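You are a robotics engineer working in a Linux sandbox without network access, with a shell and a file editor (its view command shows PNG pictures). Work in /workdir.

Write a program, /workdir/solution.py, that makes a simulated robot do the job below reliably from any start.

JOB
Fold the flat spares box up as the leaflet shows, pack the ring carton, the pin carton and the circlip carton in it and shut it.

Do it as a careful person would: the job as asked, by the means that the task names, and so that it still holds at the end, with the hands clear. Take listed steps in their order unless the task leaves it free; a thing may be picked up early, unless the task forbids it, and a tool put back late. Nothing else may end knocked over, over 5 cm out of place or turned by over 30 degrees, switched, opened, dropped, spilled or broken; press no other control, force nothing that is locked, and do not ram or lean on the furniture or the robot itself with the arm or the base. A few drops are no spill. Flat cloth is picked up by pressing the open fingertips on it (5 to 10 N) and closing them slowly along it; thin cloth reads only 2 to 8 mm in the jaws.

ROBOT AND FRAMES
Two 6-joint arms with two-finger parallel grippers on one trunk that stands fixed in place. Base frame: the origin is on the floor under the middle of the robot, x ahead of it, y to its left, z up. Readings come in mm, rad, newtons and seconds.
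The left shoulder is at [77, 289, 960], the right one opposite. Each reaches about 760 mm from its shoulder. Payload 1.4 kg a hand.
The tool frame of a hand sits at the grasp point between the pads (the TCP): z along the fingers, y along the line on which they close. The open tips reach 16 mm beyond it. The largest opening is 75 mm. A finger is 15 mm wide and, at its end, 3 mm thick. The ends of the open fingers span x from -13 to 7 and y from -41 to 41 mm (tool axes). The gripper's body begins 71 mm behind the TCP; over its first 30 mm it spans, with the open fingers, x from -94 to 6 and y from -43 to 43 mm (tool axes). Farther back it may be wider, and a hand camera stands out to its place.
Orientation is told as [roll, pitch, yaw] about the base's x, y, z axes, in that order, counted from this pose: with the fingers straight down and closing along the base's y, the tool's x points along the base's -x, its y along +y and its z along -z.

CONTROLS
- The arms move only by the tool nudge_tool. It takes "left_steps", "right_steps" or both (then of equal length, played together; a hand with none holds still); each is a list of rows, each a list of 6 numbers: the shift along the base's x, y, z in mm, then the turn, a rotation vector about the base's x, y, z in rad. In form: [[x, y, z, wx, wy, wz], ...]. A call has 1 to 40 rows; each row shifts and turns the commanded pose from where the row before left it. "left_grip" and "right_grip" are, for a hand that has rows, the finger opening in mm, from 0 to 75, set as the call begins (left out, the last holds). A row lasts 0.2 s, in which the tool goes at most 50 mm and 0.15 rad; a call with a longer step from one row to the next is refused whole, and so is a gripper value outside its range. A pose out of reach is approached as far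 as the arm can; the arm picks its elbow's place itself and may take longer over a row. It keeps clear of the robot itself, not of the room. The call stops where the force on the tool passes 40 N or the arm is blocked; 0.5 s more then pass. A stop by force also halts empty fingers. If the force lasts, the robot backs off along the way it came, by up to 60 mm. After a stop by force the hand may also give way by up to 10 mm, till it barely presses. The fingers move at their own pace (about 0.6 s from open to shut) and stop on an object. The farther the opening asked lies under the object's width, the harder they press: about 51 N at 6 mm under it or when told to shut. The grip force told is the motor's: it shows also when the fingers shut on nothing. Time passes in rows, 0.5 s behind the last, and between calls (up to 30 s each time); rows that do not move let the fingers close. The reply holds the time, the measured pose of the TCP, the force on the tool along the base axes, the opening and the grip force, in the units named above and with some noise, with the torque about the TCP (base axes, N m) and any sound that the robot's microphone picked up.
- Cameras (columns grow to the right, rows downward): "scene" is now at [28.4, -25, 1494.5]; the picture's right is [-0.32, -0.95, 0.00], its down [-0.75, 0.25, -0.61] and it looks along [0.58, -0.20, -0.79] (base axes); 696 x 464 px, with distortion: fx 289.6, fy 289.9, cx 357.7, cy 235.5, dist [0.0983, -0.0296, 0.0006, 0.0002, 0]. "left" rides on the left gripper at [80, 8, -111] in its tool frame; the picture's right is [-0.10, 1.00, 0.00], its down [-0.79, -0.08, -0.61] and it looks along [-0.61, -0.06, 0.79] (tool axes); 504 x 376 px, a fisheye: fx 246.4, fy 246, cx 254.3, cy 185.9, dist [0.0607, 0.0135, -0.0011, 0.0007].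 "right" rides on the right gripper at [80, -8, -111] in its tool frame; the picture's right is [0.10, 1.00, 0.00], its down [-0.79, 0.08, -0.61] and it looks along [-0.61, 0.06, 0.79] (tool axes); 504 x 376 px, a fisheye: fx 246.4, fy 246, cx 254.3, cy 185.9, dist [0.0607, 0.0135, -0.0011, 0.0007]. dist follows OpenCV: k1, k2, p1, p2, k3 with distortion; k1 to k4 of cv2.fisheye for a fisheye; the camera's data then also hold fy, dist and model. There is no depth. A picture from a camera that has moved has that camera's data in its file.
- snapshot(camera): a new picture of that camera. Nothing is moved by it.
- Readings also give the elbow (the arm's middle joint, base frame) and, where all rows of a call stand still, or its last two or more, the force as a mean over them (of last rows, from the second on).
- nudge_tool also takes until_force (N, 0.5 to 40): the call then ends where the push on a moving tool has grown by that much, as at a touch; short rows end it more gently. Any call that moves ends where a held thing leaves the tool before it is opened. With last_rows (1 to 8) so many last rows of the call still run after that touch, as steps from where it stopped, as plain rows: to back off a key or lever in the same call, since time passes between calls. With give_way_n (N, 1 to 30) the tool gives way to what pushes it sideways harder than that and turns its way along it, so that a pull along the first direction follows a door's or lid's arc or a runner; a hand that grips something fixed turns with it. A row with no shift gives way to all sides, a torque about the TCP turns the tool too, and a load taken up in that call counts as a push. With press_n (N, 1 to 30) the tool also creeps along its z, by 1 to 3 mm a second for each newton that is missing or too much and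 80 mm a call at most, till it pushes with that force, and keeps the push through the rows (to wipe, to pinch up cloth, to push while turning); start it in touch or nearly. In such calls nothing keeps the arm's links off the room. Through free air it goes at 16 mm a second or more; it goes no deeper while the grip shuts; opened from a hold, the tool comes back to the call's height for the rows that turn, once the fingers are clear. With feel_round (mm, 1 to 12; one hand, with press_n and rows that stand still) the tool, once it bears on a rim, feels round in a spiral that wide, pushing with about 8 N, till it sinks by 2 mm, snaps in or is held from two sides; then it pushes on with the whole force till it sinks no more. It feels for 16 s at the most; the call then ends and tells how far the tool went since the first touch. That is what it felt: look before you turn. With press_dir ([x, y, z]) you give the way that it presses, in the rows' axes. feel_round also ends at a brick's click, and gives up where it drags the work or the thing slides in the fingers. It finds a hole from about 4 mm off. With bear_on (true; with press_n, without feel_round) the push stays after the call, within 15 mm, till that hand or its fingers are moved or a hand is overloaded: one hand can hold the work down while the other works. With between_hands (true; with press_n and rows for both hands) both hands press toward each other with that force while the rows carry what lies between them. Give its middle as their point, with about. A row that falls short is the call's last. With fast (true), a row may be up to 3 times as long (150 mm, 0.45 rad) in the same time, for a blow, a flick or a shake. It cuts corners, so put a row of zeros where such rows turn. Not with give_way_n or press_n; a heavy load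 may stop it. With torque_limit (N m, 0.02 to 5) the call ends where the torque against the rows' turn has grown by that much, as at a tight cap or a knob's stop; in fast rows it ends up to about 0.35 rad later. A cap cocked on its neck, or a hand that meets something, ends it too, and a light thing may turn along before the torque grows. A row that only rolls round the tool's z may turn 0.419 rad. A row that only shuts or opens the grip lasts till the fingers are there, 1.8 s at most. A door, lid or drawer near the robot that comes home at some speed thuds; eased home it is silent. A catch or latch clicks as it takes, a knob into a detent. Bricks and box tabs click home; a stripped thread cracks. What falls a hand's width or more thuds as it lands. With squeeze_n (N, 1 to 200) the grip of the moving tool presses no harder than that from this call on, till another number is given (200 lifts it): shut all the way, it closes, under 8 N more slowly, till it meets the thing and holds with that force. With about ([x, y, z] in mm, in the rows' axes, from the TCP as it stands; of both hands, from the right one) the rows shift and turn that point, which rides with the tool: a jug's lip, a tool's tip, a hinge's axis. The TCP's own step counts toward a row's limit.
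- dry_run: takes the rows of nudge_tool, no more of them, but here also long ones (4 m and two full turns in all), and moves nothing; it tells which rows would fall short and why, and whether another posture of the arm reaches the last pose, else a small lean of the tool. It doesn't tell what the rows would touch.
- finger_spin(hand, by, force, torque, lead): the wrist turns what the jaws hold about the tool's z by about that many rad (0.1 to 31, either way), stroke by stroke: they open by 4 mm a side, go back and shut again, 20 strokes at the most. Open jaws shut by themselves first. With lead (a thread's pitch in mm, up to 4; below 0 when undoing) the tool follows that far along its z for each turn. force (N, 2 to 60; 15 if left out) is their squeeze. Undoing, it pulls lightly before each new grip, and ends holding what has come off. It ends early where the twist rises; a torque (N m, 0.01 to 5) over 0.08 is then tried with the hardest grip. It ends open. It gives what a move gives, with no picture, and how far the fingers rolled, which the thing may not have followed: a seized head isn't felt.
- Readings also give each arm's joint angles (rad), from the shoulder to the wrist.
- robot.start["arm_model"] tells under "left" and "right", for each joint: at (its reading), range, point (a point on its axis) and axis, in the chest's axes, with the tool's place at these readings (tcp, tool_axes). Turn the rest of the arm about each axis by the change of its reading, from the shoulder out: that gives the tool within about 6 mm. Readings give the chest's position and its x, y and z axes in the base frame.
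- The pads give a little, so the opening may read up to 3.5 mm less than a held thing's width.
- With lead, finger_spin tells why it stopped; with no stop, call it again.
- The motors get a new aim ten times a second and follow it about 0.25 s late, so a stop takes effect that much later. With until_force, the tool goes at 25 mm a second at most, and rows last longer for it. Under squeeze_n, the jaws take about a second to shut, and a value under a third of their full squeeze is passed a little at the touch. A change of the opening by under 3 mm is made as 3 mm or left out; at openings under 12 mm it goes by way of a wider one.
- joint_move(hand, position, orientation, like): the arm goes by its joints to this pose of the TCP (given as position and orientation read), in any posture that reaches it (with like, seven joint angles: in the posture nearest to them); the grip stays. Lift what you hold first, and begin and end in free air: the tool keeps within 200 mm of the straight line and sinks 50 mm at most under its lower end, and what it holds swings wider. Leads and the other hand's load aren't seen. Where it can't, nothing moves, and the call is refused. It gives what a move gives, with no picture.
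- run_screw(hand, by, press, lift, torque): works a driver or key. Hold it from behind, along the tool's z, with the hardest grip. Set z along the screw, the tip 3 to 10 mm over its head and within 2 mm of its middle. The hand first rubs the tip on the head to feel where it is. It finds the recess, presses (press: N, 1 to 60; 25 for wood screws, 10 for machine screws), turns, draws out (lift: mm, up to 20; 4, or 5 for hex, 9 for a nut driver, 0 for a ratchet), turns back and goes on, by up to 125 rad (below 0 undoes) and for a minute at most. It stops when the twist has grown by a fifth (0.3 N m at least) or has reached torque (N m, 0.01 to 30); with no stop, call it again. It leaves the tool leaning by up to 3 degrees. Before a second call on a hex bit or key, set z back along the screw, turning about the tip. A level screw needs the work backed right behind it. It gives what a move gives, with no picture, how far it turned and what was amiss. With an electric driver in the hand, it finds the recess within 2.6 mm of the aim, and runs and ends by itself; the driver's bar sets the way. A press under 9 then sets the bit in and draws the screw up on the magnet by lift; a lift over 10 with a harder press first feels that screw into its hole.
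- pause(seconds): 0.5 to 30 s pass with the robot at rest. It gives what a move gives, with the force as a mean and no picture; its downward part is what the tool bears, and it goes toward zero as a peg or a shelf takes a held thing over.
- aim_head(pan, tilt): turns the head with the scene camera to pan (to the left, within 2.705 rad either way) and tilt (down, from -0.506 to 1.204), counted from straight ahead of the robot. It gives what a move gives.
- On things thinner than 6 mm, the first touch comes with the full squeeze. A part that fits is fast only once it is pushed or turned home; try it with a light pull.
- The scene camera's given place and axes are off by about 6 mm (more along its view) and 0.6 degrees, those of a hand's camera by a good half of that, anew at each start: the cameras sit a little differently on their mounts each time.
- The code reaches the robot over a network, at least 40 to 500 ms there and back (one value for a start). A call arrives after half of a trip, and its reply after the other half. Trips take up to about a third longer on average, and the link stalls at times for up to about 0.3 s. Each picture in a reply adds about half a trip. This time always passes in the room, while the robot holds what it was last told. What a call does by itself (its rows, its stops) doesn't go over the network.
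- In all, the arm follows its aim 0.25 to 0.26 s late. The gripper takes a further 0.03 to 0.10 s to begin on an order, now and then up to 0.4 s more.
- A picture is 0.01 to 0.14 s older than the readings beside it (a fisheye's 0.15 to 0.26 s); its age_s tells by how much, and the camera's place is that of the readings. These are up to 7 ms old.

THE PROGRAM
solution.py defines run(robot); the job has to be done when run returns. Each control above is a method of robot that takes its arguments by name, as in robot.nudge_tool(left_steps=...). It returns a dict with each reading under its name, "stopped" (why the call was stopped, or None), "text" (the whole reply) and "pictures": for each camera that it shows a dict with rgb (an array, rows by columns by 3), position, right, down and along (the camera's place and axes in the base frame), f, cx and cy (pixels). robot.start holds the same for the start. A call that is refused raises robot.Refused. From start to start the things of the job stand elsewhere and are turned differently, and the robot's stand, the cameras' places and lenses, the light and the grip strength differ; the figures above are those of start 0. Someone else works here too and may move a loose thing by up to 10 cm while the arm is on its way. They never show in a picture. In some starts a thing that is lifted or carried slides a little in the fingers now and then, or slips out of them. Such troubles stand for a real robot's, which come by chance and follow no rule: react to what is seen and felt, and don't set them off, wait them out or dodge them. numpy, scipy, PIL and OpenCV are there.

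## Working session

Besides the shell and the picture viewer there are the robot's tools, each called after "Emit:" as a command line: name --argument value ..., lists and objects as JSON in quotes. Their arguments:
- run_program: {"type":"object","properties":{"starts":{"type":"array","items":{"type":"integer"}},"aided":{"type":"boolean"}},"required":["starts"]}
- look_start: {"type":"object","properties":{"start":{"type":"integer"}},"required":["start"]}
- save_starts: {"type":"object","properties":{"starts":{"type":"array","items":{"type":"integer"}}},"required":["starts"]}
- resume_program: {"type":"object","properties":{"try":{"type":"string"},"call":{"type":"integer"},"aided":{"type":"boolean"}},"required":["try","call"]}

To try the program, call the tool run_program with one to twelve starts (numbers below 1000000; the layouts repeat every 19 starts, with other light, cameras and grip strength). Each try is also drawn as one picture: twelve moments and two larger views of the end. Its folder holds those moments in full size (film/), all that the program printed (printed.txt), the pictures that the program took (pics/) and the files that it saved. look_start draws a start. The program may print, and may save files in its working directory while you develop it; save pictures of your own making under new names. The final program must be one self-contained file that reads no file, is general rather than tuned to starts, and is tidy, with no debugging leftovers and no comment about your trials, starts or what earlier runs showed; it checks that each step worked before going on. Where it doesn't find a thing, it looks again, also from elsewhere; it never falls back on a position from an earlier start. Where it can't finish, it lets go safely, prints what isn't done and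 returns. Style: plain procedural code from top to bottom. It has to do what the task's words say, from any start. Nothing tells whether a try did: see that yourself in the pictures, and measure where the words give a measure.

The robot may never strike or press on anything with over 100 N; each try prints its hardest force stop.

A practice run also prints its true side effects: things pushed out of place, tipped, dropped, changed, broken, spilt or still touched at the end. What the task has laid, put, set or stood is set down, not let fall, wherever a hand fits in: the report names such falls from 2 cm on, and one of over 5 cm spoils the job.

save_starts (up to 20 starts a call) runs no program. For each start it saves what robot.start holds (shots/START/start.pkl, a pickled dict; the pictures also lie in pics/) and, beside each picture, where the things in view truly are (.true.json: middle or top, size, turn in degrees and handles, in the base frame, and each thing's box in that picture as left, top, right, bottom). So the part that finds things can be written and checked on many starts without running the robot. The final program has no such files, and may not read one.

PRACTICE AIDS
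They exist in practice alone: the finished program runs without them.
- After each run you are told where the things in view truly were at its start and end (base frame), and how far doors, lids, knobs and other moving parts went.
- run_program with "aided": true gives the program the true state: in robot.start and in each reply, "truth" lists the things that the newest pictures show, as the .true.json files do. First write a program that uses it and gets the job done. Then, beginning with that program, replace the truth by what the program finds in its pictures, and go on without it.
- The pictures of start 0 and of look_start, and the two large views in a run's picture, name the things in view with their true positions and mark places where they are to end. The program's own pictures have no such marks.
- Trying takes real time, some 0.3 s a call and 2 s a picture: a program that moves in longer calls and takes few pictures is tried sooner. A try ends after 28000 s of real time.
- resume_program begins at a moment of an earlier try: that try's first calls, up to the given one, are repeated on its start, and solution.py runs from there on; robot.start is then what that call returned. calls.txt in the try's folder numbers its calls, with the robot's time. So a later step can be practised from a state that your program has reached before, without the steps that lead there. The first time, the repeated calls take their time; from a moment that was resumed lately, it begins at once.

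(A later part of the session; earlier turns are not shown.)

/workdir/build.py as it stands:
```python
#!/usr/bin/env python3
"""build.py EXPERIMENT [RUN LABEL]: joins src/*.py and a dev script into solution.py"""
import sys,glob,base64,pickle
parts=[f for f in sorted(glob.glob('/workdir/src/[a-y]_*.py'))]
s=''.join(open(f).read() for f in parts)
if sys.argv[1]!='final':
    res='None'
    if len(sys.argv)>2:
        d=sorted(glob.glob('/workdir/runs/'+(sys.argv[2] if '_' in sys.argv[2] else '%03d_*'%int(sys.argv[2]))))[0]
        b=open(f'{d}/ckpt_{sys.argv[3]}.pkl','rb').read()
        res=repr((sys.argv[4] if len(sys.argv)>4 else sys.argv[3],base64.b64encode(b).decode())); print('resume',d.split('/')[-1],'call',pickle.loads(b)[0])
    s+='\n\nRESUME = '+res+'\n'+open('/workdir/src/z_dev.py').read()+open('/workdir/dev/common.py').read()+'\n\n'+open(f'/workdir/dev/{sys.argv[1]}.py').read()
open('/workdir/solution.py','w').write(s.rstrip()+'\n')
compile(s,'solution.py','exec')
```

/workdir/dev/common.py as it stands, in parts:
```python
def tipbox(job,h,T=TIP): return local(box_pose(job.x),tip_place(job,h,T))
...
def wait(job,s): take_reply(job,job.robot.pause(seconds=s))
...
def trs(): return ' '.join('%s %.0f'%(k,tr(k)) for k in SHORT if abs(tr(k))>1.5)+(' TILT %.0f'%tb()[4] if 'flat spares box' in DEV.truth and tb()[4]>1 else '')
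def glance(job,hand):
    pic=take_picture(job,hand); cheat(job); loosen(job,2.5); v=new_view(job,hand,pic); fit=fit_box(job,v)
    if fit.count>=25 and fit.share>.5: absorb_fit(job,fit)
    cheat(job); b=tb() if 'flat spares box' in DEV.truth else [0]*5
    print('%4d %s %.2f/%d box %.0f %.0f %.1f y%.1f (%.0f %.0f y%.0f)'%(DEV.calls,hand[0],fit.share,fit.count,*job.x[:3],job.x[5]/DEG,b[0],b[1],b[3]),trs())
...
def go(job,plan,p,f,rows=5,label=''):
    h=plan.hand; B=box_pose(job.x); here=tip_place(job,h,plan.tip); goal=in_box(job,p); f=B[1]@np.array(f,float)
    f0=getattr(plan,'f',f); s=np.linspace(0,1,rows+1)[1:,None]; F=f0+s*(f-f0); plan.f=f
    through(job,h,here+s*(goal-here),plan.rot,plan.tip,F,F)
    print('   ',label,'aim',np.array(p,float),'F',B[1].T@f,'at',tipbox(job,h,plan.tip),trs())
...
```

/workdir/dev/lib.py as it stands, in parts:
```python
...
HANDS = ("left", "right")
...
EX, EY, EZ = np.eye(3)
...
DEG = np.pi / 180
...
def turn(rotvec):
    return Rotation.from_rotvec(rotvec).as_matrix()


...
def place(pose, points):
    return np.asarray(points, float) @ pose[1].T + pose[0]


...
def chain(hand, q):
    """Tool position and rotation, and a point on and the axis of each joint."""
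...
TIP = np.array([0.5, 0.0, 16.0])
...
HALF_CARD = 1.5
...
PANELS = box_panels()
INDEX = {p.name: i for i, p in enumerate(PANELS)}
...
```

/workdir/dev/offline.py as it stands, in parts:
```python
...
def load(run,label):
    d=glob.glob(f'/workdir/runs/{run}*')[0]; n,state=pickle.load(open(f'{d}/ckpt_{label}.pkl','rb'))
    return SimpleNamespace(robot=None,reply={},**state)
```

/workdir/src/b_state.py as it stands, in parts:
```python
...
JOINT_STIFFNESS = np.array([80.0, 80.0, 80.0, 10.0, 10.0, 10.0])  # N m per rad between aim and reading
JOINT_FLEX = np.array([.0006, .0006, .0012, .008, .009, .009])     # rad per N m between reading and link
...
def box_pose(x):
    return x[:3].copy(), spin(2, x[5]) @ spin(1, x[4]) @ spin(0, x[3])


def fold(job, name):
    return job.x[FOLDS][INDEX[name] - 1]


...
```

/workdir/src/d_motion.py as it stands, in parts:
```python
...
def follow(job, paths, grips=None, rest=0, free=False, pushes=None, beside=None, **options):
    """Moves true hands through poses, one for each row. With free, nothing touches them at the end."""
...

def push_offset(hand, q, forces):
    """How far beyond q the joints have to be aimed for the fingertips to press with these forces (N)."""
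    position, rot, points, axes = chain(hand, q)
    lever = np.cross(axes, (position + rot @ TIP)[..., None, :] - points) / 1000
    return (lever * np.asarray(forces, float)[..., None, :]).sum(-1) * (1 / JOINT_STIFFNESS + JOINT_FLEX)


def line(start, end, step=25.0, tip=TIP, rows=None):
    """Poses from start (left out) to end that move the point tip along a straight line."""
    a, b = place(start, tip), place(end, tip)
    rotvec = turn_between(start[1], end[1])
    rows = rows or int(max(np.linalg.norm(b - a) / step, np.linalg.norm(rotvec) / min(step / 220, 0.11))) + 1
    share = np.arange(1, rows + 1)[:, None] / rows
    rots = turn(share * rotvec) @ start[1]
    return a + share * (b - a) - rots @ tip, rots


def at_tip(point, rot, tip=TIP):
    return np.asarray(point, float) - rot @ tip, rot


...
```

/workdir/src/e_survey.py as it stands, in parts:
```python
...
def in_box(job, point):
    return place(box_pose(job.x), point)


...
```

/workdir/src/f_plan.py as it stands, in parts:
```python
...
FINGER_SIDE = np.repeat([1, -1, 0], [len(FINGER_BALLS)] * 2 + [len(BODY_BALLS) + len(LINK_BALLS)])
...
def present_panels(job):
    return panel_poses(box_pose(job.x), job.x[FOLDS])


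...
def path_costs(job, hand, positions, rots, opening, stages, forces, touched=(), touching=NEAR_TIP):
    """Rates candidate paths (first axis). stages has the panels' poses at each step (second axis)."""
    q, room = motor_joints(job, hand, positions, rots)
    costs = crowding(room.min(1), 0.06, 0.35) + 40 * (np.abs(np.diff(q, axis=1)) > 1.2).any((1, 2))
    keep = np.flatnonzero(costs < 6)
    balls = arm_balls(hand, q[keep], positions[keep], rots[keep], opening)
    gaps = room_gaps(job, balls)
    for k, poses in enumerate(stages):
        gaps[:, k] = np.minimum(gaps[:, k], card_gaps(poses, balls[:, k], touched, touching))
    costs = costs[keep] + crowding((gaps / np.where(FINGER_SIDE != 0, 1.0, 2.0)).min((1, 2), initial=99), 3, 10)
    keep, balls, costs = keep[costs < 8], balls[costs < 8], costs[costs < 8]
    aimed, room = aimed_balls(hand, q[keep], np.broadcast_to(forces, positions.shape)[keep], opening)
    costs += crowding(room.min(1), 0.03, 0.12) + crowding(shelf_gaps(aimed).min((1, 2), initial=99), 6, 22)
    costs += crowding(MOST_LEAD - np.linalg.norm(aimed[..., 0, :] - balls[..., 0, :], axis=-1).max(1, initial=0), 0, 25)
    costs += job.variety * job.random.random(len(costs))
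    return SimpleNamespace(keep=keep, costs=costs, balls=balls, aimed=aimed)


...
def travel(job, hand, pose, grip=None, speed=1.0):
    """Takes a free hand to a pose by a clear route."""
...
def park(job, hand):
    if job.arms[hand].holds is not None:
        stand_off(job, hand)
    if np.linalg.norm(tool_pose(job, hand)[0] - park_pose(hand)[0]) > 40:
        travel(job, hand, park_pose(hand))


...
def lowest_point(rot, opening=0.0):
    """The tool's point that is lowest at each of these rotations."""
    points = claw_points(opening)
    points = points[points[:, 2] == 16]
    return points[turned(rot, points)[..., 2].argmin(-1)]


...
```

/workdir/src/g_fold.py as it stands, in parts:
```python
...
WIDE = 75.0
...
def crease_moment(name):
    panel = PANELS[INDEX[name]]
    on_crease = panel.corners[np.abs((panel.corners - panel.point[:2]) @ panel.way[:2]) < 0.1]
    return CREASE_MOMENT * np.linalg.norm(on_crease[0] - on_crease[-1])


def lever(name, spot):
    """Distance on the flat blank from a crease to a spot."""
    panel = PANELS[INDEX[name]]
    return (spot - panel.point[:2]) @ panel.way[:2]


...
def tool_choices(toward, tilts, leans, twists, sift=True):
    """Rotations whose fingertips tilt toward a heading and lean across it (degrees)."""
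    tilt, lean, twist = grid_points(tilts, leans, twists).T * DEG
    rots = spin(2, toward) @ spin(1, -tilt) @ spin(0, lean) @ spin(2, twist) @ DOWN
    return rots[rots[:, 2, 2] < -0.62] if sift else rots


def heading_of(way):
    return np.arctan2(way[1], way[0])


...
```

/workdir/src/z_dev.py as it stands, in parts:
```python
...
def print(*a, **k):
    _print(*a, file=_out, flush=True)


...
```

Emit:
resume_program --try "042_start4" --call 291 --aided true

```text
start 4: the program ran to its end; ended at 665 s after 16 calls; force stops 0; side effects: none; picture: runs/043_start4/film.png
truly, at the start (base frame, mm): flat spares box middle [372.0, 136.0, 741.0], turned 2.0 degrees; ring carton middle [448.0, -132.0, 749.0], turned 167.0 degrees; flat spares box inside top [372.0, 137.0, 743.0], turned 2.0 degrees; pin carton middle [535.0, -189.0, 750.0], turned -83.0 degrees; circlip carton middle [525.0, -75.0, 749.0], turned -74.0 degrees; flat spares box left side middle [251.0, 132.0, 741.0], turned to 0.0 degrees (shut 90.0, open 0.0); flat spares box left front ear middle [255.0, 34.0, 741.0], turned to -0.0 degrees (shut 90.0, open 0.0); flat spares box front wall middle [375.0, 40.0, 741.0], turned to -0.0 degrees (shut 90.0, open 0.0); flat spares box wall top middle [376.0, 13.0, 741.0], turned to -0.0 degrees (shut 90.0, open 0.0); flat spares box inner wall middle [377.0, -14.0, 741.0], turned to -0.0 degrees (shut 90.0, open 0.0); flat spares box left back ear middle [248.0, 227.0, 741.0], turned to 0.0 degrees (shut 90.0, open 0.0); flat spares box back wall middle [369.0, 231.0, 741.0], turned to -0.0 degrees (shut 90.0, open 0.0); flat spares box right side middle [492.0, 140.0, 741.0], turned to 0.0 degrees (shut 90.0, open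 0.0); flat spares box right front ear middle [496.0, 42.0, 741.0], turned to -0.0 degrees (shut 90.0, open 0.0); flat spares box right back ear middle [489.0, 235.0, 741.0], turned to 0.0 degrees (shut 90.0, open 0.0); flat spares box left lid wing middle [255.0, 321.0, 741.0], turned to 0.0 degrees (shut 90.0, open 0.0)
truly, at the end (base frame, mm): flat spares box middle [371.0, 135.0, 741.0], turned 2.0 degrees; ring carton middle [448.0, -132.0, 749.0], turned 167.0 degrees; flat spares box inside top [371.0, 137.0, 743.0], turned 2.0 degrees; pin carton middle [535.0, -189.0, 750.0], turned -83.0 degrees; circlip carton middle [525.0, -75.0, 749.0], turned -74.0 degrees; flat spares box wall top middle [373.0, 67.0, 790.0], turned to 75.3 degrees (shut 90.0, open 0.0); flat spares box inner wall middle [373.0, 71.0, 768.0], turned to 103.6 degrees (shut 90.0, open 0.0); flat spares box front wall middle [373.0, 64.0, 766.0], turned to 89.6 degrees (shut 90.0, open 0.0); flat spares box left front ear middle [305.0, 65.0, 766.0], turned to 89.6 degrees (shut 90.0, open 0.0); flat spares box left side middle [274.0, 133.0, 766.0], turned to 88.5 degrees (shut 90.0, open 0.0); flat spares box right side middle [468.0, 138.0, 766.0], turned to 88.5 degrees (shut 90.0, open 0.0); flat spares box right back ear middle [440.0, 211.0, 766.0], turned to 78.4 degrees (shut 90.0, open 0.0); flat spares box left back ear middle [298.0, 208.0, 766.0], turned to 75.4 degrees (shut 90.0, open 0.0); flat spares box back wall middle [369.0, 231.0, 741.0], turned to 0.0 degrees (shut 90.0, open 0.0); flat spares box lid flap middle [364.0, 407.0, 742.0], turned to 0.0 degrees (shut 90.0, open 0.0); flat spares box lid middle [366.0, 321.0, 741.0], turned to -0.0 degrees (shut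 90.0, open 0.0)
truly, parts that move: flat spares box left side turns from 90 (shut) to 0 (open) degrees: 0 at the start, 0 to 90.1 on the way, 88.5 at the end; flat spares box left front ear turns from 90 (shut) to 0 (open) degrees: -0 at the start, -0 to 129.5 on the way, 89.6 at the end; flat spares box front wall turns from 90 (shut) to 0 (open) degrees: -0 at the start, -0 to 97 on the way, 89.6 at the end; flat spares box wall top turns from 90 (shut) to 0 (open) degrees: -0 at the start, -0 to 97.7 on the way, 75.3 at the end; flat spares box inner wall turns from 90 (shut) to 0 (open) degrees: -0 at the start, -0 to 109.4 on the way, 103.6 at the end; flat spares box left back ear turns from 90 (shut) to 0 (open) degrees: 0 at the start, 0 to 75.5 on the way, 75.4 at the end; flat spares box back wall turns from 90 (shut) to 0 (open) degrees: -0 at the start, -0 to -0 on the way, 0 at the end; flat spares box right side turns from 90 (shut) to 0 (open) degrees: 0 at the start, 0 to 90.4 on the way, 88.5 at the end
```

```bash
cd /workdir && ./p "" 170 | sed 's/be- 7. //; s/be+ 7. //'
```

```text
== 043_start4
--- finish at call 291, clock 642
     aim [  0. -46.   4.] F [ 0. -4. -5.] at [ -0.7 -45.6   3.6] s- 90 fe- 90 s+ 90 fr 89 rim 95 in 64
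     aim [  0. -46.   3.] F [ 0. -4. -4.] at [ -2.1 -46.6   1.4] s- 90 fe- 90 s+ 90 fr 89 rim 95 in 64
   grip 30 36.5 1.1 [ -0.8 -59.9   2.2] s- 90 fe- 90 s+ 90 fr 89 rim 95 in 60
   grip 0 23.5 15.0 [ -1.4 -58.7   0.2] s- 90 fe- 90 s+ 90 fr 89 rim 90 in 72
   grip 0 8.6 18.4 [ -1.4 -66.4   0.2] s- 88 fe- 90 s+ 88 fr 90 rim 71 in 109
   grip 0 8.6 32.3 [ -1.8 -66.    0.3] s- 88 fe- 90 s+ 88 fr 90 rim 71 in 109
   grip 0 8.4 55.0 [ -1.7 -66.3   0.3] s- 88 fe- 90 s+ 88 fr 90 rim 71 in 109
 301 r 0.98/81 box 379 126 741.4 y0.8 (372 134 y2) s- 88 fe- 90 s+ 88 fr 90 rim 75 in 104
 304 r 0.97/132 box 379 128 741.5 y0.7 (371 135 y2) s- 88 fe- 90 s+ 88 fr 90 rim 75 in 104
--- end at call 307, clock 665
```

```bash
cd /workdir && python3 - <<'E'
import pickle
log,views=pickle.load(open('runs/043_start4/log.pkl','rb'))
for c,n,kw,r in log[3:6]:
    print(c,n,list(r.keys())); print(r['text'][:1500] if c==296 else '')
E
ls runs/043_start4/pics | tail -8; cat dev/mont.py
```

```text
295 nudge_tool ['stopped', 'text', 'clock', 'left_position', 'left_orientation', 'left_wrist_force', 'left_mean force', 'left_wrist_torque', 'left_grip_width', 'left_grip_force', 'left_joint angles', 'left_elbow', 'right_position', 'right_orientation', 'right_wrist_force', 'right_mean force', 'right_wrist_torque', 'right_grip_width', 'right_grip_force', 'right_joint angles', 'right_elbow', "right joints allow a turn about the tool's z of", 'chest position', 'chest axes', 'head pan, tilt', 'truth']

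296 nudge_tool ['stopped', 'text', 'clock', 'left_position', 'left_orientation', 'left_wrist_force', 'left_mean force', 'left_wrist_torque', 'left_grip_width', 'left_grip_force', 'left_joint angles', 'left_elbow', 'right_position', 'right_orientation', 'right_wrist_force', 'right_mean force', 'right_wrist_torque', 'right_grip_width', 'right_grip_force', 'right_joint angles', 'right_elbow', "right joints allow a turn about the tool's z of", 'chest position', 'chest axes', 'head pan, tilt', 'truth']
clock: 652.0
left_position: [365.5, 180.4, 749.1]
left_orientation: [-0.566, -0.435, -0.312]
left_wrist_force: [-2.4, -1.7, 20.5]
left_mean force: [-2.72, -0.86, 19.42]
left_wrist_torque: [-0.22, -0.18, 0.01]
left_grip_width: 0.0
left_grip_force: 41.9
left_joint angles: [0.093, 0.574, 0.0, 2.26, 0.014, 0.927, -0.251]
left_elbow: [223.0, 285.1, 1182.2]
right_position: [375.0, 66.6, 762.5]
right_orientation: [0.01, -0.119, 0.045]
right_wrist_force: [-0.4, 3.7, -4.6]
right_mean force: [-1.28, 0.7, -3.01]
right_wrist_torque: [-0.2, 0.19, -0.04]
right_grip_width: 8.6
right_grip_force: 18.4
right_joint angles: [0.824, 1.079, 0.0, 1.049, 0.923, 1.646, 0.775]
right_elbow: [232.1, -115.3, 1084.9]
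right joints allow a turn about the tool's z of: [1.222, -2.793]
chest position: [-0.3, -0.1, 960.1]
chest axes: [[1.0, 0.0, 0.0002], [0.0, 1.0, 0.0001], [-0.0002, -0.0001, 1.0]]
head pan, tilt: [0.199, 1.0]
297 nudge_tool ['stopped', 'text', 'clock', 'left_position', 'left_orientation', 'left_wrist_force', 'left_mean force', 'left_wrist_torque', 'left_grip_width', 'left_grip_force', 'left_joint angles', 'left_elbow', 'right_position', 'right_orientation', 'right_wrist_force', 'right_mean force', 'right_wrist_torque', 'right_grip_width', 'right_grip_force', 'right_joint angles', 'right_elbow', "right joints allow a turn about the tool's z of", 'chest position', 'chest axes', 'head pan, tilt', 'truth']

355_right.json
355_right.png
356_left.json
356_left.png
357_right.json
357_right.png
358_scene.json
358_scene.png
"""mont.py RUN OUT x0 y0 x1 y1 scale cols names...: crops side by side"""
import sys,glob,cv2,numpy as np
d=sorted(glob.glob('/workdir/runs/'+(sys.argv[1] if '_' in sys.argv[1] else '%03d_*'%int(sys.argv[1]))))[0]
x0,y0,x1,y1=map(int,sys.argv[3:7]); s=float(sys.argv[7]); cols=int(sys.argv[8]); ims=[]
for n in sys.argv[9:]:
    f=glob.glob(f'{d}/pics/{n}*.png')[0]; im=cv2.imread(f)[y0:y1,x0:x1]
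    im=cv2.resize(im,None,fx=s,fy=s,interpolation=cv2.INTER_CUBIC); cv2.putText(im,n,(4,16),0,.55,(0,255,255),1); ims.append(im)
while len(ims)%cols: ims.append(0*ims[0])
cv2.imwrite('/workdir/pics/'+sys.argv[2]+'.png',np.vstack([np.hstack(ims[i:i+cols]) for i in range(0,len(ims),cols)]))
```

View /workdir/runs/043_start4/film.png

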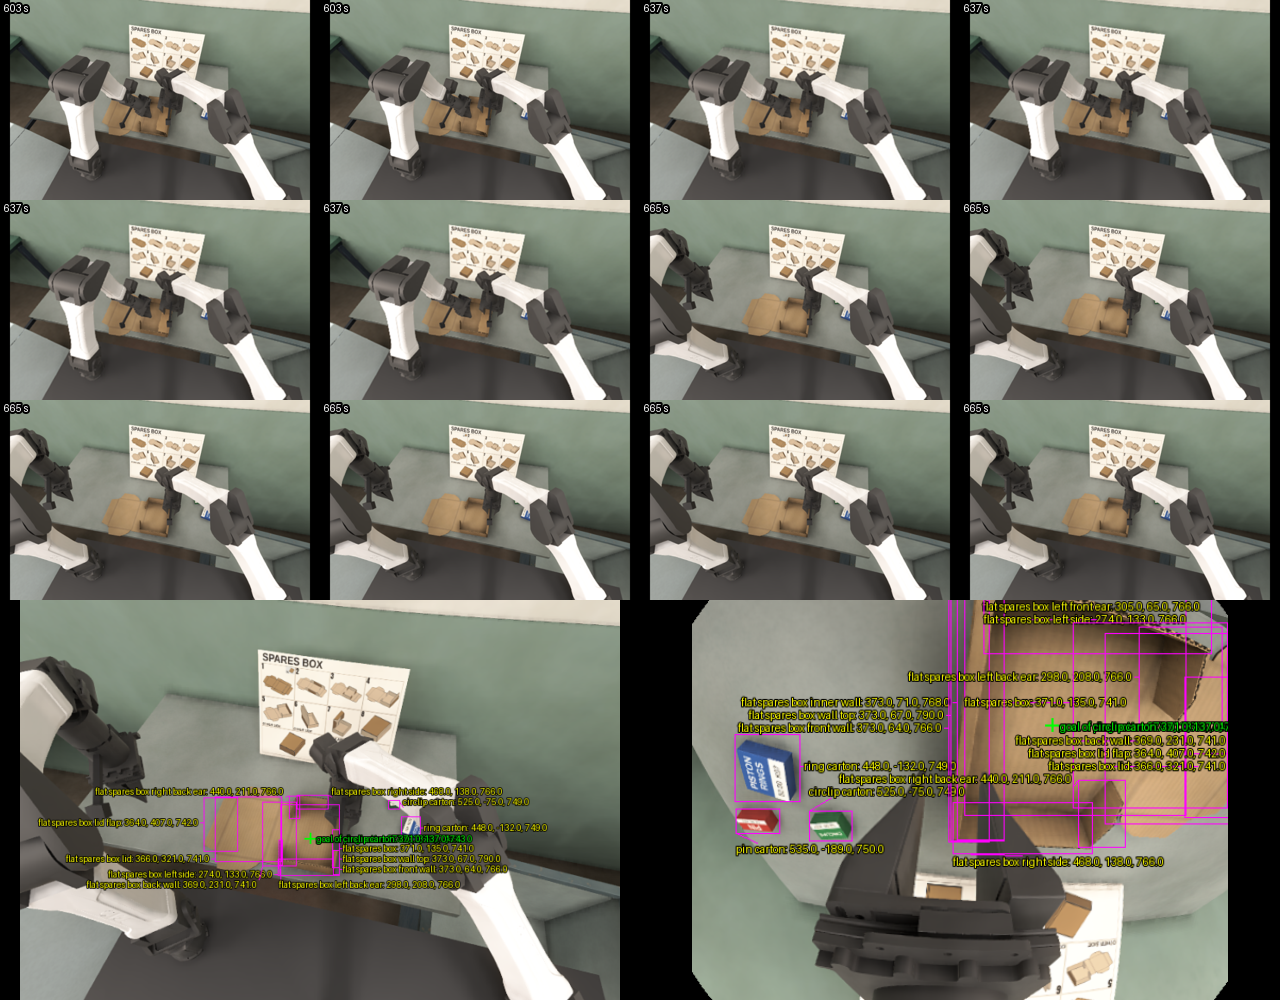

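```bash
cd /workdir && grep -il -E "click|sound|heard" runs/*/out.txt runs/*/calls.txt runs/*/printed.txt; python3 - <<'E'
import pickle,glob
keys=set()
for f in glob.glob('runs/04*/log.pkl'):
    log,views=pickle.load(open(f,'rb'))
    for c,n,kw,r in log: keys|=set(r.keys())
print(keys)
E
cat > dev/y3.py <<'E'
def rim(job):
    h='right'; rot=job.plan.rot; p=SimpleNamespace(hand=h,rot=rot,tip=lowest_point(rot))
    travel(job,h,at_tip(in_box(job,[0,-67,75]),rot,p.tip),0); glance(job,h)
    go(job,p,[0,-67,56],[0,0,0])
    for F in (2,6,12,20,28,0): go(job,p,[0,-67,50],[0,0,-F]); wait(job,1)
    go(job,p,[0,-67,90],[0,0,0]); glance(job,h)
DEV_STEPS=[('rim',rim)]
E
./build.py y3 043_start4 end rim
```

```text
{'right_wrist_torque', 'left_elbow', 'right_mean force', 'head pan, tilt', 'truth', 'left_orientation', "left joints allow a turn about the tool's z of", 'stopped in row 4 (right hand)', 'stopped', 'chest axes', 'right_orientation', 'left_joint angles', 'taken', 'right_elbow', 'right_position', 'right_joint angles', 'left_wrist_torque', 'left_position', 'left_grip_width', 'chest position', 'clock', 'left_grip_force', 'right_grip_width', 'right_grip_force', 'left_mean force', 'left_wrist_force', 'right_wrist_force', 'text', "right joints allow a turn about the tool's z of"}
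resume 043_start4 call 307
```

Emit:
resume_program --try "043_start4" --call 307 --aided true

```text
start 4: the program ran to its end; ended at 689 s after 17 calls; force stops 0; side effects: none; picture: runs/044_start4/film.png
truly, at the start (base frame, mm): flat spares box middle [372.0, 136.0, 741.0], turned 2.0 degrees; ring carton middle [448.0, -132.0, 749.0], turned 167.0 degrees; flat spares box inside top [372.0, 137.0, 743.0], turned 2.0 degrees; pin carton middle [535.0, -189.0, 750.0], turned -83.0 degrees; circlip carton middle [525.0, -75.0, 749.0], turned -74.0 degrees; flat spares box left side middle [251.0, 132.0, 741.0], turned to 0.0 degrees (shut 90.0, open 0.0); flat spares box left front ear middle [255.0, 34.0, 741.0], turned to -0.0 degrees (shut 90.0, open 0.0); flat spares box front wall middle [375.0, 40.0, 741.0], turned to -0.0 degrees (shut 90.0, open 0.0); flat spares box wall top middle [376.0, 13.0, 741.0], turned to -0.0 degrees (shut 90.0, open 0.0); flat spares box inner wall middle [377.0, -14.0, 741.0], turned to -0.0 degrees (shut 90.0, open 0.0); flat spares box left back ear middle [248.0, 227.0, 741.0], turned to 0.0 degrees (shut 90.0, open 0.0); flat spares box back wall middle [369.0, 231.0, 741.0], turned to -0.0 degrees (shut 90.0, open 0.0); flat spares box right side middle [492.0, 140.0, 741.0], turned to 0.0 degrees (shut 90.0, open 0.0); flat spares box right front ear middle [496.0, 42.0, 741.0], turned to -0.0 degrees (shut 90.0, open 0.0); flat spares box right back ear middle [489.0, 235.0, 741.0], turned to 0.0 degrees (shut 90.0, open 0.0); flat spares box left lid wing middle [255.0, 321.0, 741.0], turned to 0.0 degrees (shut 90.0, open 0.0)
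truly, at the end (base frame, mm): flat spares box middle [371.0, 135.0, 742.0], turned 2.0 degrees; ring carton middle [448.0, -132.0, 749.0], turned 167.0 degrees; flat spares box inside top [371.0, 137.0, 743.0], turned 2.0 degrees; pin carton middle [535.0, -189.0, 750.0], turned -83.0 degrees; circlip carton middle [525.0, -75.0, 749.0], turned -74.0 degrees; flat spares box wall top middle [373.0, 67.0, 790.0], turned to 80.9 degrees (shut 90.0, open 0.0); flat spares box inner wall middle [373.0, 71.0, 767.0], turned to 98.1 degrees (shut 90.0, open 0.0); flat spares box front wall middle [373.0, 63.0, 766.0], turned to 89.5 degrees (shut 90.0, open 0.0); flat spares box right front ear middle [441.0, 69.0, 766.0], turned to 89.6 degrees (shut 90.0, open 0.0); flat spares box left front ear middle [305.0, 65.0, 766.0], turned to 89.6 degrees (shut 90.0, open 0.0); flat spares box right side middle [468.0, 138.0, 766.0], turned to 88.7 degrees (shut 90.0, open 0.0); flat spares box left side middle [274.0, 133.0, 766.0], turned to 88.7 degrees (shut 90.0, open 0.0); flat spares box right back ear middle [440.0, 211.0, 766.0], turned to 78.4 degrees (shut 90.0, open 0.0); flat spares box left back ear middle [298.0, 208.0, 766.0], turned to 75.4 degrees (shut 90.0, open 0.0); flat spares box back wall middle [369.0, 231.0, 742.0], turned to -0.0 degrees (shut 90.0, open 0.0); flat spares box lid flap middle [364.0, 407.0, 742.0], turned to 0.0 degrees (shut 90.0, open 0.0)
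truly, parts that move: flat spares box left side turns from 90 (shut) to 0 (open) degrees: 0 at the start, 0 to 90.1 on the way, 88.7 at the end; flat spares box left front ear turns from 90 (shut) to 0 (open) degrees: -0 at the start, -0 to 89.6 on the way, 89.6 at the end; flat spares box front wall turns from 90 (shut) to 0 (open) degrees: -0 at the start, -0 to 89.9 on the way, 89.5 at the end; flat spares box wall top turns from 90 (shut) to 0 (open) degrees: -0 at the start, -0 to 97.7 on the way, 80.9 at the end; flat spares box inner wall turns from 90 (shut) to 0 (open) degrees: -0 at the start, -0 to 109.4 on the way, 98.1 at the end; flat spares box left back ear turns from 90 (shut) to 0 (open) degrees: 0 at the start, 0 to 75.5 on the way, 75.4 at the end; flat spares box back wall turns from 90 (shut) to 0 (open) degrees: -0 at the start, -0 to -0 on the way, -0 at the end; flat spares box right side turns from 90 (shut) to 0 (open) degrees: 0 at the start, 0 to 90.1 on the way, 88.7 at the end
```

```bash
cd /workdir && ./p "" 170 | sed 's/be- 7. //; s/be+ 7. //'; python3 dev/mont.py 43 m1 0 0 504 376 1.3 2 355_right 357_right
```

```text
== 044_start4
--- rim at call 307, clock 665
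 309 r 0.95/127 box 378 128 741.5 y0.7 (371 135 y2) s- 88 fe- 90 s+ 88 fe+ 90 fr 90 rim 75 in 104
     aim [  0. -67.  56.] F [0. 0. 0.] at [  1.2 -68.4  55.4] s- 88 fe- 90 s+ 88 fe+ 90 fr 90 rim 75 in 104
     aim [  0. -67.  50.] F [ 0. -0. -2.] at [  1.3 -67.7  51.7] s- 89 fe- 90 s+ 89 fe+ 90 fr 90 rim 76 in 103
   [313] heard: click, click
     aim [  0. -67.  50.] F [-0. -0. -6.] at [  1.  -68.   49.9] s- 89 fe- 90 s+ 89 fe+ 90 fr 90 rim 80 in 98
     aim [  0. -67.  50.] F [ -0.  -0. -12.] at [  1.3 -67.9  48.9] s- 89 fe- 90 s+ 89 fe+ 90 fr 90 rim 80 in 98
     aim [  0. -67.  50.] F [ -0.  -0. -20.] at [  1.4 -67.5  48.3] s- 89 fe- 90 s+ 89 fe+ 90 fr 90 rim 80 in 98
     aim [  0. -67.  50.] F [  0.  -0. -28.] at [ -0.  -68.7  45.1] s- 89 fe- 90 s+ 89 fe+ 90 fr 90 rim 81 in 98
     aim [  0. -67.  50.] F [0. 0. 0.] at [  0.7 -68.4  54.4] s- 89 fe- 90 s+ 89 fe+ 90 fr 90 rim 81 in 98
     aim [  0. -67.  90.] F [0. 0. 0.] at [  1.5 -69.1  90.1] s- 89 fe- 90 s+ 89 fe+ 90 fr 90 rim 81 in 98
 324 r 0.97/135 box 378 128 741.5 y0.4 (371 135 y2) s- 89 fe- 90 s+ 89 fe+ 90 fr 90 rim 81 in 98
--- end at call 324, clock 689
```

```bash
cd /workdir && python3 - <<'E'
s=open('src/d_motion.py').read()
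old=s[s.index('def push_offset'):s.index('def line(')]
new='''def push_offset(hand, q, pushes):
    """How far beyond q the joints have to be aimed for the fingertips to press with these forces (N).

    Three more columns, if there are any, give a moment (N mm).
    """
    pushes = np.asarray(pushes, float)[..., None, :]
    position, rot, points, axes = chain(hand, q)
    torques = (np.cross(axes, (position + rot @ TIP)[..., None, :] - points) * pushes[..., :3]).sum(-1)
    if pushes.shape[-1] > 3:
        torques = torques + (axes * pushes[..., 3:]).sum(-1)
    return torques / 1000 * (1 / JOINT_STIFFNESS + JOINT_FLEX)


'''
open('src/d_motion.py','w').write(s.replace(old,new))
s=open('src/f_plan.py').read()
s=s.replace("np.broadcast_to(forces, positions.shape)[keep]","np.broadcast_to(forces, q.shape[:2] + np.shape(forces)[-1:])[keep]")
open('src/f_plan.py','w').write(s)
E
cat > dev/y4.py <<'E'
def pry_poses(anchor, rots, sides, axis, tilts, opening):
    """Tool poses (candidate, step) that tilt about the inner fingertip, which stands on anchor."""
    rots = turn(np.outer(tilts, axis)) @ rots[:, None]
    tips = lowest_point(rots[:, 0]) * [1, 0, 1] - sides[:, None] * EY * (opening / 2 + 1.5)
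    return anchor - np.einsum("nkij,nj->nki", rots, tips), rots, tips

def pry_pushes(rots, tips, way, lifts, press, thrust):
    inner = np.einsum("nkij,nj->nki", rots, tips - TIP)
    outer = np.einsum("nkij,nj->nki", rots, tips * [1, -1, 1] - TIP)
    down = -press * EZ - thrust * way
    up = -np.asarray(lifts)[:, None] * rots[..., 2]
    return np.concatenate([down + up, np.cross(inner, down) + np.cross(outer, up)], -1)

def pry(job, name, spot, top=22, press=16, thrust=3, sq=14):
    panel = PANELS[INDEX[name]]; need = crease_moment(name) / lever(name, spot)
    def geometry():
        B = box_pose(job.x)[1]; way, axis = B @ panel.way, B @ panel.axis
        edge = place(present_panels(job)[INDEX[name]], [*spot, 0])
        anchor = edge - (WIDE + 1.5 - 7) * way; anchor[2] = job.x[2] + HALF_CARD
        return way, axis, anchor
    way, axis, anchor = geometry()
    choices = tool_choices(heading_of(-way), [0], np.arange(-40, 41, 8), [90, 270], False)
    sides = np.sign(choices[:, :, 1] @ way)
    tilts = np.array([-2.3, top / 2, top]) * DEG
    positions, rots, tips = pry_poses(anchor, choices, sides, axis, tilts, WIDE)
    pushes = pry_pushes(rots, tips, way, [0, need, need], press, thrust)
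    best = None
    for hand in HANDS:
        rated = path_costs(job, hand, positions, rots, WIDE, [present_panels(job)] * 3, pushes, [name], FINGER_SIDE != 0)
        rated.costs += 3 * (1 + choices[rated.keep, 2, 2])
        if len(rated.costs) and (best is None or rated.costs.min() < best[0]): best = rated.costs.min(), hand, rated.keep[rated.costs.argmin()]
    cost, hand, k = best; print('   pry', name, hand, cost, choices[k][:, 2] @ box_pose(job.x)[1])
    travel(job, hand, (positions[k, 0] + 30 * EZ, rots[k, 0]), WIDE); glance(job, hand)
    way, axis, anchor = geometry()
    def step(tilts, lifts, presses, thrusts, grip, ups=0, **kw):
        n = len(tilts)
        positions, rots, tips = pry_poses(anchor, choices[k:k+1], sides[k:k+1], axis, np.array(tilts) * DEG, (job.arms[hand].opening + grip) / 2)
        pushes = np.array([pry_pushes(rots[:, i:i+1], tips, way, [lifts[i]], presses[i], thrusts[i])[0, 0] for i in range(n)])
        follow(job, {hand: (positions[0] + np.outer(ups + np.zeros(n), EZ), rots[0])}, {hand: grip}, pushes={hand: pushes}, **kw)
        o = job.arms[hand].opening; t = tips[0] * [1, 0, 1]
        a, b = tipbox(job, hand, t - sides[k] * EY * o / 2), tipbox(job, hand, t + sides[k] * EY * o / 2)
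        print('      tilt', tilts[-1], 'grip %.0f/%.1f %.1fN' % (grip, o, job.reply[hand + '_grip_force']), 'in', a, 'out', b, 'tilt %.0f' % (np.arcsin((b - a)[2] / max(o,abs((b-a)[2]))) / DEG), trs()[-40:])
        return a
    high = fold(job, name) > 8 * DEG
    step([-2.3] * 7, [0, 0, 0, 0, -1, -2, -3], [0, 0, 0, 1, 4, 9, press], [0] * 7, WIDE, [20, 10, 4, 0, 0, 0, 0])
    step([-2.3] * 5, [-3, -3, -2, -1, -1], [press] * 5, [0, 1, 2, thrust, thrust], WIDE - 12, squeeze_n=sq)
    t0 = -2.3
    for t in np.linspace(-2.3, top, 5)[1:]:
        step(np.linspace(t0, t, 4)[1:].round(1), [need] * 3, [press] * 3, [thrust] * 3, job.arms[hand].opening - (10 if high else 4)); t0 = t
    wait(job, 2)
    step([top, top - 4, top - 8, top - 12, top - 14, top-14, top-14], [1, 0, 0, 0, 0,0,0], [press, press, 8, 3, 0,0,0], [1, 0, 0, 0, 0,0,0], WIDE, [0, 0, 0, 0, 4, 20, 45], squeeze_n=200)
    glance(job, hand)
def wings(job):
    park(job,'right')
    for name,spot in (('flap',[0,292.]),('wing+',[131.4,195]),('wing-',[-131.4,195])):
        for k in range(2): pry(job,name,np.array(spot))
DEV_STEPS=[('wings',wings)]
E
./build.py y4 044_start4 end wings
```

```text
resume 044_start4 call 324
```

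Emit:
resume_program --try "044_start4" --call 324 --aided true

```text
start 4: the program ran to its end; ended at 792 s after 67 calls; force stops 0; side effects: none; picture: runs/045_start4/film.png
truly, at the start (base frame, mm): flat spares box middle [372.0, 136.0, 741.0], turned 2.0 degrees; ring carton middle [448.0, -132.0, 749.0], turned 167.0 degrees; flat spares box inside top [372.0, 137.0, 743.0], turned 2.0 degrees; pin carton middle [535.0, -189.0, 750.0], turned -83.0 degrees; circlip carton middle [525.0, -75.0, 749.0], turned -74.0 degrees; flat spares box left side middle [251.0, 132.0, 741.0], turned to 0.0 degrees (shut 90.0, open 0.0); flat spares box left front ear middle [255.0, 34.0, 741.0], turned to -0.0 degrees (shut 90.0, open 0.0); flat spares box front wall middle [375.0, 40.0, 741.0], turned to -0.0 degrees (shut 90.0, open 0.0); flat spares box wall top middle [376.0, 13.0, 741.0], turned to -0.0 degrees (shut 90.0, open 0.0); flat spares box inner wall middle [377.0, -14.0, 741.0], turned to -0.0 degrees (shut 90.0, open 0.0); flat spares box left back ear middle [248.0, 227.0, 741.0], turned to 0.0 degrees (shut 90.0, open 0.0); flat spares box back wall middle [369.0, 231.0, 741.0], turned to -0.0 degrees (shut 90.0, open 0.0); flat spares box right side middle [492.0, 140.0, 741.0], turned to 0.0 degrees (shut 90.0, open 0.0); flat spares box right front ear middle [496.0, 42.0, 741.0], turned to -0.0 degrees (shut 90.0, open 0.0); flat spares box right back ear middle [489.0, 235.0, 741.0], turned to 0.0 degrees (shut 90.0, open 0.0); flat spares box left lid wing middle [255.0, 321.0, 741.0], turned to 0.0 degrees (shut 90.0, open 0.0)
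truly, at the end (base frame, mm): flat spares box middle [378.0, 122.0, 742.0], turned 1.0 degrees; ring carton middle [448.0, -132.0, 749.0], turned 167.0 degrees; flat spares box inside top [378.0, 124.0, 743.0], turned 1.0 degrees; pin carton middle [535.0, -189.0, 750.0], turned -83.0 degrees; circlip carton middle [525.0, -75.0, 749.0], turned -74.0 degrees; flat spares box left lid wing middle [265.0, 309.0, 745.0], turned to 9.8 degrees (shut 90.0, open 0.0); flat spares box lid middle [375.0, 308.0, 741.0], turned to 0.0 degrees (shut 90.0, open 0.0); flat spares box left back ear middle [306.0, 196.0, 766.0], turned to 75.3 degrees (shut 90.0, open 0.0); flat spares box lid flap middle [374.0, 394.0, 742.0], turned to 2.1 degrees (shut 90.0, open 0.0); flat spares box back wall middle [377.0, 218.0, 742.0], turned to -0.0 degrees (shut 90.0, open 0.0); flat spares box left side middle [281.0, 120.0, 766.0], turned to 88.7 degrees (shut 90.0, open 0.0); flat spares box right back ear middle [448.0, 197.0, 766.0], turned to 78.2 degrees (shut 90.0, open 0.0); flat spares box right lid wing middle [485.0, 313.0, 742.0], turned to 0.6 degrees (shut 90.0, open 0.0); flat spares box right side middle [475.0, 124.0, 766.0], turned to 88.7 degrees (shut 90.0, open 0.0); flat spares box inner wall middle [379.0, 57.0, 767.0], turned to 98.1 degrees (shut 90.0, open 0.0); flat spares box wall top middle [379.0, 53.0, 790.0], turned to 80.9 degrees (shut 90.0, open 0.0)
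truly, parts that move: flat spares box left side turns from 90 (shut) to 0 (open) degrees: 0 at the start, 0 to 88.7 on the way, 88.7 at the end; flat spares box left front ear turns from 90 (shut) to 0 (open) degrees: -0 at the start, -0 to 89.6 on the way, 89.6 at the end; flat spares box front wall turns from 90 (shut) to 0 (open) degrees: -0 at the start, -0 to 89.6 on the way, 89.5 at the end; flat spares box wall top turns from 90 (shut) to 0 (open) degrees: -0 at the start, -0 to 80.9 on the way, 80.9 at the end; flat spares box inner wall turns from 90 (shut) to 0 (open) degrees: -0 at the start, -0 to 103.6 on the way, 98.1 at the end; flat spares box left back ear turns from 90 (shut) to 0 (open) degrees: 0 at the start, 0 to 75.4 on the way, 75.3 at the end; flat spares box back wall turns from 90 (shut) to 0 (open) degrees: -0 at the start, -0 to -0 on the way, -0 at the end; flat spares box right side turns from 90 (shut) to 0 (open) degrees: 0 at the start, 0 to 88.7 on the way, 88.7 at the end
```

```bash
cd /workdir && ./p "" 190 | sed 's/s- 89.*in 98//'
```

```text
== 045_start4
--- wings at call 324, clock 689
   pry flap left 0.0 [ 0. -0. -1.]
 327 l 0.96/130 box 378 128 741.6 y0.5 (371 135 y2) 
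      tilt -2.3 grip 75/74.9 0.0N in [ -1.7 224.4   2.5] out [ -1.9 299.3  -0.2] tilt -2 
      tilt -2.3 grip 63/68.6 14.5N in [ -1.8 225.2   0.4] out [ -2.  293.7  -2.4] tilt -2 
      tilt 3.8 grip 65/65.8 5.7N in [ -0.9 226.4   0. ] out [ -1.2 292.    5. ] tilt 4  be- 75 s+ 89 be+ 78 rim 81 in 98 flp 12
      tilt 9.9 grip 62/62.2 0.1N in [ 11.2 227.6   0.7] out [ 10.6 288.7  12.1] tilt 11 
      tilt 15.9 grip 58/58.8 0.0N in [ 10.9 224.9   0.9] out [ 10.1 281.5  17.1] tilt 16 
      tilt 22.0 grip 55/54.7 0.1N in [ 13.6 223.8   2.8] out [ 12.8 274.5  23.3] tilt 22 
      tilt 8 grip 75/74.9 0.1N in [  6.3 219.8  47.3] out [  6.6 294.   57.5] tilt 8 
 336 l 0.99/128 box 375 124 741.6 y1.0 (371 131 y1) 
   pry flap left 0.0 [ 0. -0. -1.]
 338 l 0.96/128 box 379 124 741.6 y0.9 (371 131 y1) 
      tilt -2.3 grip 75/74.6 0.1N in [ -0.6 223.4   1.4] out [ -1.2 298.   -0.8] tilt -2 
      tilt -2.3 grip 63/70.1 11.7N in [ -0.5 223.8  -0. ] out [ -1.  293.9  -2.4] tilt -2 
      tilt 3.8 grip 66/69.6 8.8N in [ -0.5 223.6  -0.3] out [ -0.7 293.    4.3] tilt 4  be- 75 s+ 89 be+ 78 rim 81 in 98 flp 11
      tilt 9.9 grip 66/66.0 0.0N in [-10.9 223.    0.1] out [-11.1 288.   11.4] tilt 10 9 be- 75 s+ 89 be+ 78 rim 81 in 98 flp 2
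      tilt 15.9 grip 62/62.6 0.2N in [ -8.1 219.7   0.3] out [ -8.3 280.2  16.3] tilt 15 9 be- 75 s+ 89 be+ 78 rim 81 in 98 flp 2
      tilt 22.0 grip 59/58.8 0.1N in [ -2.  216.3   1.5] out [ -2.3 271.5  21.6] tilt 20 9 be- 75 s+ 89 be+ 78 rim 81 in 98 flp 2
      tilt 8 grip 75/74.9 0.0N in [  3.4 219.7  49.6] out [  3.6 294.   59.5] tilt 8 9 be- 75 s+ 89 be+ 78 rim 81 in 98 flp 2
 347 l 0.99/124 box 380 119 741.6 y0.1 (375 125 y1)  flp 2
   pry wing+ left 0.46361604937875156 [ 0.  -0.4 -0.9]
 349 l 1.00/99 box 384 117 741.6 y0.5 (375 125 y1)  flp 2
      tilt -2.3 grip 75/74.9 0.1N in [ 63.3 193.5   1.3] out [138.2 193.4  -1.9] tilt -2 9 be- 75 s+ 89 be+ 78 rim 81 in 98 flp 2
      tilt -2.3 grip 63/64.8 3.6N in [ 65.  193.4  -1. ] out [129.7 193.6  -3.6] tilt -2 9 be- 75 s+ 89 be+ 78 rim 81 in 98 flp 2
      tilt 3.8 grip 61/62.2 7.2N in [ 67.4 194.7  -1. ] out [129.4 194.8   3.6] tilt 4 75 s+ 89 be+ 78 rim 81 in 98 flp 2 w+ 11
      tilt 9.9 grip 58/58.6 0.0N in [ 69.2 195.   -0.3] out [126.8 194.7  10.5] tilt 11 9 be- 75 s+ 89 be+ 78 rim 81 in 98 flp 2
      tilt 15.9 grip 55/55.0 0.0N in [ 67.5 194.7   0.1] out [120.1 194.1  16.1] tilt 17 9 be- 75 s+ 89 be+ 78 rim 81 in 98 flp 2
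      tilt 22.0 grip 51/51.1 0.0N in [ 65.4 195.9   0.7] out [112.7 195.5  20.1] tilt 22 9 be- 75 s+ 89 be+ 78 rim 81 in 98 flp 2
      tilt 8 grip 75/74.9 0.2N in [ 64.2 196.1  49.2] out [138.2 195.9  60.8] tilt 9 9 be- 75 s+ 89 be+ 78 rim 81 in 98 flp 2
 358 l 0.81/67 box 383 120 741.6 y-0.0 (372 127 y1)  flp 2
   pry wing+ left 0.47597967705085026 [ 0.  -0.4 -0.9]
 360 l 1.00/101 box 377 120 741.7 y0.1 (372 127 y1)  flp 2
      tilt -2.3 grip 75/74.9 0.0N in [ 61.7 195.    2.1] out [136.5 194.1  -1. ] tilt -2 9 be- 75 s+ 89 be+ 78 rim 81 in 98 flp 2
      tilt -2.3 grip 63/67.7 10.5N in [ 63.6 195.5  -0.6] out [131.2 195.1  -2.9] tilt -2 9 be- 75 s+ 89 be+ 78 rim 81 in 98 flp 2
      tilt 3.8 grip 64/67.2 7.8N in [ 63.8 196.1  -0.9] out [130.9 196.2   3.7] tilt 4 75 s+ 89 be+ 78 rim 81 in 98 flp 2 w+ 11
      tilt 9.9 grip 63/62.2 0.0N in [ 67.2 196.4  -0.2] out [128.3 196.1  10.9] tilt 10 9 be- 75 s+ 89 be+ 78 rim 81 in 98 flp 2
      tilt 15.9 grip 58/58.6 0.0N in [ 66.4 195.7   0.5] out [122.7 195.1  16.9] tilt 16 9 be- 75 s+ 89 be+ 78 rim 81 in 98 flp 2
      tilt 22.0 grip 55/54.7 0.1N in [ 65.4 196.    0.7] out [116.  195.6  21.6] tilt 22 9 be- 75 s+ 89 be+ 78 rim 81 in 98 flp 2
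      tilt 8 grip 75/74.9 0.0N in [ 64.6 196.3  49.3] out [138.6 196.7  61.1] tilt 9 9 be- 75 s+ 89 be+ 78 rim 81 in 98 flp 2
 369 l 0.88/77 box 380 122 741.7 y-0.1 (371 129 y1)  flp 2
   pry wing- left 0.0 [ 0. -0. -1.]
 371 l 0.99/89 box 378 123 741.7 y0.5 (371 129 y1)  flp 2
      tilt -2.3 grip 75/74.6 0.2N in [-67.4 194.8   2.8] out [-142.   195.7    0.3] tilt -2 9 fe- 90 be- 75 s+ 89 be+ 78 in 98 flp 2
      tilt -2.3 grip 63/64.6 0.0N in [-69.  195.1   2.1] out [-133.6  196.4    0.4] tilt -1 9 fe- 90 be- 75 s+ 89 be+ 78 in 98 flp 2
      tilt 3.8 grip 61/61.2 0.0N in [-66.4 195.9   2.3] out [-127.4  196.8    6.9] tilt 4 9 fe- 90 be- 75 s+ 89 be+ 78 in 98 flp 2
      tilt 9.9 grip 57/57.4 0.1N in [-67.1 206.3   2.6] out [-123.4  206.5   13.5] tilt 11 9 fe- 90 be- 75 s+ 89 be+ 78 in 98 flp 2
      tilt 15.9 grip 53/53.8 0.1N in [-67.2 205.6   2.6] out [-118.7  205.6   18.3] tilt 17 9 fe- 90 be- 75 s+ 89 be+ 78 in 98 flp 2
      tilt 22.0 grip 50/49.9 0.2N in [-68.2 205.6   2.2] out [-114.1  205.7   21.7] tilt 23 9 fe- 90 be- 75 s+ 89 be+ 78 in 98 flp 2
      tilt 8 grip 75/74.9 0.0N in [-48.7 196.3  48.9] out [-123.2  197.2   57.1] tilt 6 9 fe- 90 be- 75 s+ 89 be+ 78 in 98 flp 2
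 380 l 0.96/86 box 376 119 741.8 y0.6 (372 127 y2)  flp 2
   pry wing- left 0.0 [ 0. -0. -1.]
 382 l 1.00/88 box 380 120 741.6 y0.7 (372 127 y2)  flp 2
      tilt -2.3 grip 75/74.4 0.1N in [-66.4 195.7   2. ] out [-140.7  194.8   -0.3] tilt -2 9 fe- 90 be- 75 s+ 89 be+ 78 in 98 flp 2
      tilt -2.3 grip 63/65.3 15.5N in [-67.6 197.1   1.3] out [-132.9  196.3   -0.4] tilt -1  90 be- 75 s+ 89 be+ 78 in 98 flp 2 w- 2
      tilt 3.8 grip 61/64.8 12.5N in [-64.5 196.9   1.6] out [-129.1  196.9    6.7] tilt 4 90 be- 75 s+ 89 be+ 78 in 98 flp 2 w- 13
      tilt 9.9 grip 61/62.9 10.9N in [-60.4 204.4   2. ] out [-122.3  204.1   12.9] tilt 10 90 be- 75 s+ 89 be+ 78 in 98 flp 2 w- 20
      tilt 15.9 grip 59/60.7 7.9N in [-61.7 204.    1.8] out [-120.   203.8   18.7] tilt 16 90 be- 75 s+ 89 be+ 78 in 98 flp 2 w- 30
      tilt 22.0 grip 57/56.9 0.1N in [-63.3 204.2   1.7] out [-115.9  203.7   23.3] tilt 22 90 be- 75 s+ 89 be+ 78 in 98 flp 2 w- 10
      tilt 8 grip 75/74.9 0.1N in [-49.4 196.2  49. ] out [-123.8  196.5   56.9] tilt 6 90 be- 75 s+ 89 be+ 78 in 98 flp 2 w- 10
 391 l 0.99/89 box 379 115 741.6 y-0.3 (378 122 y1)  flp 2 w- 10
--- end at call 391, clock 792
```

```bash
cd /workdir && python3 - <<'E'
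s=open('dev/y4.py').read()
a=s.index("    step([-2.3] * 7"); b=s.index("    glance(job, hand)\ndef wings")
s=s[:a]+'''    step([-2.3] * 7, [0, 0, 0, 0, -2, -4, -6], [0, 0, 0, 1, 4, 9, press], [0] * 7, WIDE, [20, 10, 4, 0, 0, 0, 0])
    step([-2.3] * 6, [-6, -6, -6, -5, -4, -2], [press] * 6, [0] * 6, WIDE - 16, squeeze_n=sq)
    step(np.linspace(-2.3, top, 7)[1:].round(1), [need] * 6, [press] * 6, [0] * 6, job.arms[hand].opening - (36 if high else 16))
    wait(job, 2); print('         ',trs()[-30:])
    step([top, top - 4, top - 8, top - 12, top - 14, top-14, top-14], [1, 0, 0, 0, 0,0,0], [press, press, 8, 3, 0,0,0], [0]*7, WIDE, [0, 0, 0, 0, 4, 20, 45], squeeze_n=200)
'''+s[b:]
s=s.replace("trs()[-40:])","trs().split('in 98')[-1])").replace("sq=14","sq=14").replace("for k in range(2): pry(job,name,np.array(spot))","for k in range(2): pry(job,name,np.array(spot),sq=17 if name=='flap' else 13,press=18)")
open('dev/y4.py','w').write(s)
E
./build.py y4 044_start4 end wings
```

```text
resume 044_start4 call 324
```

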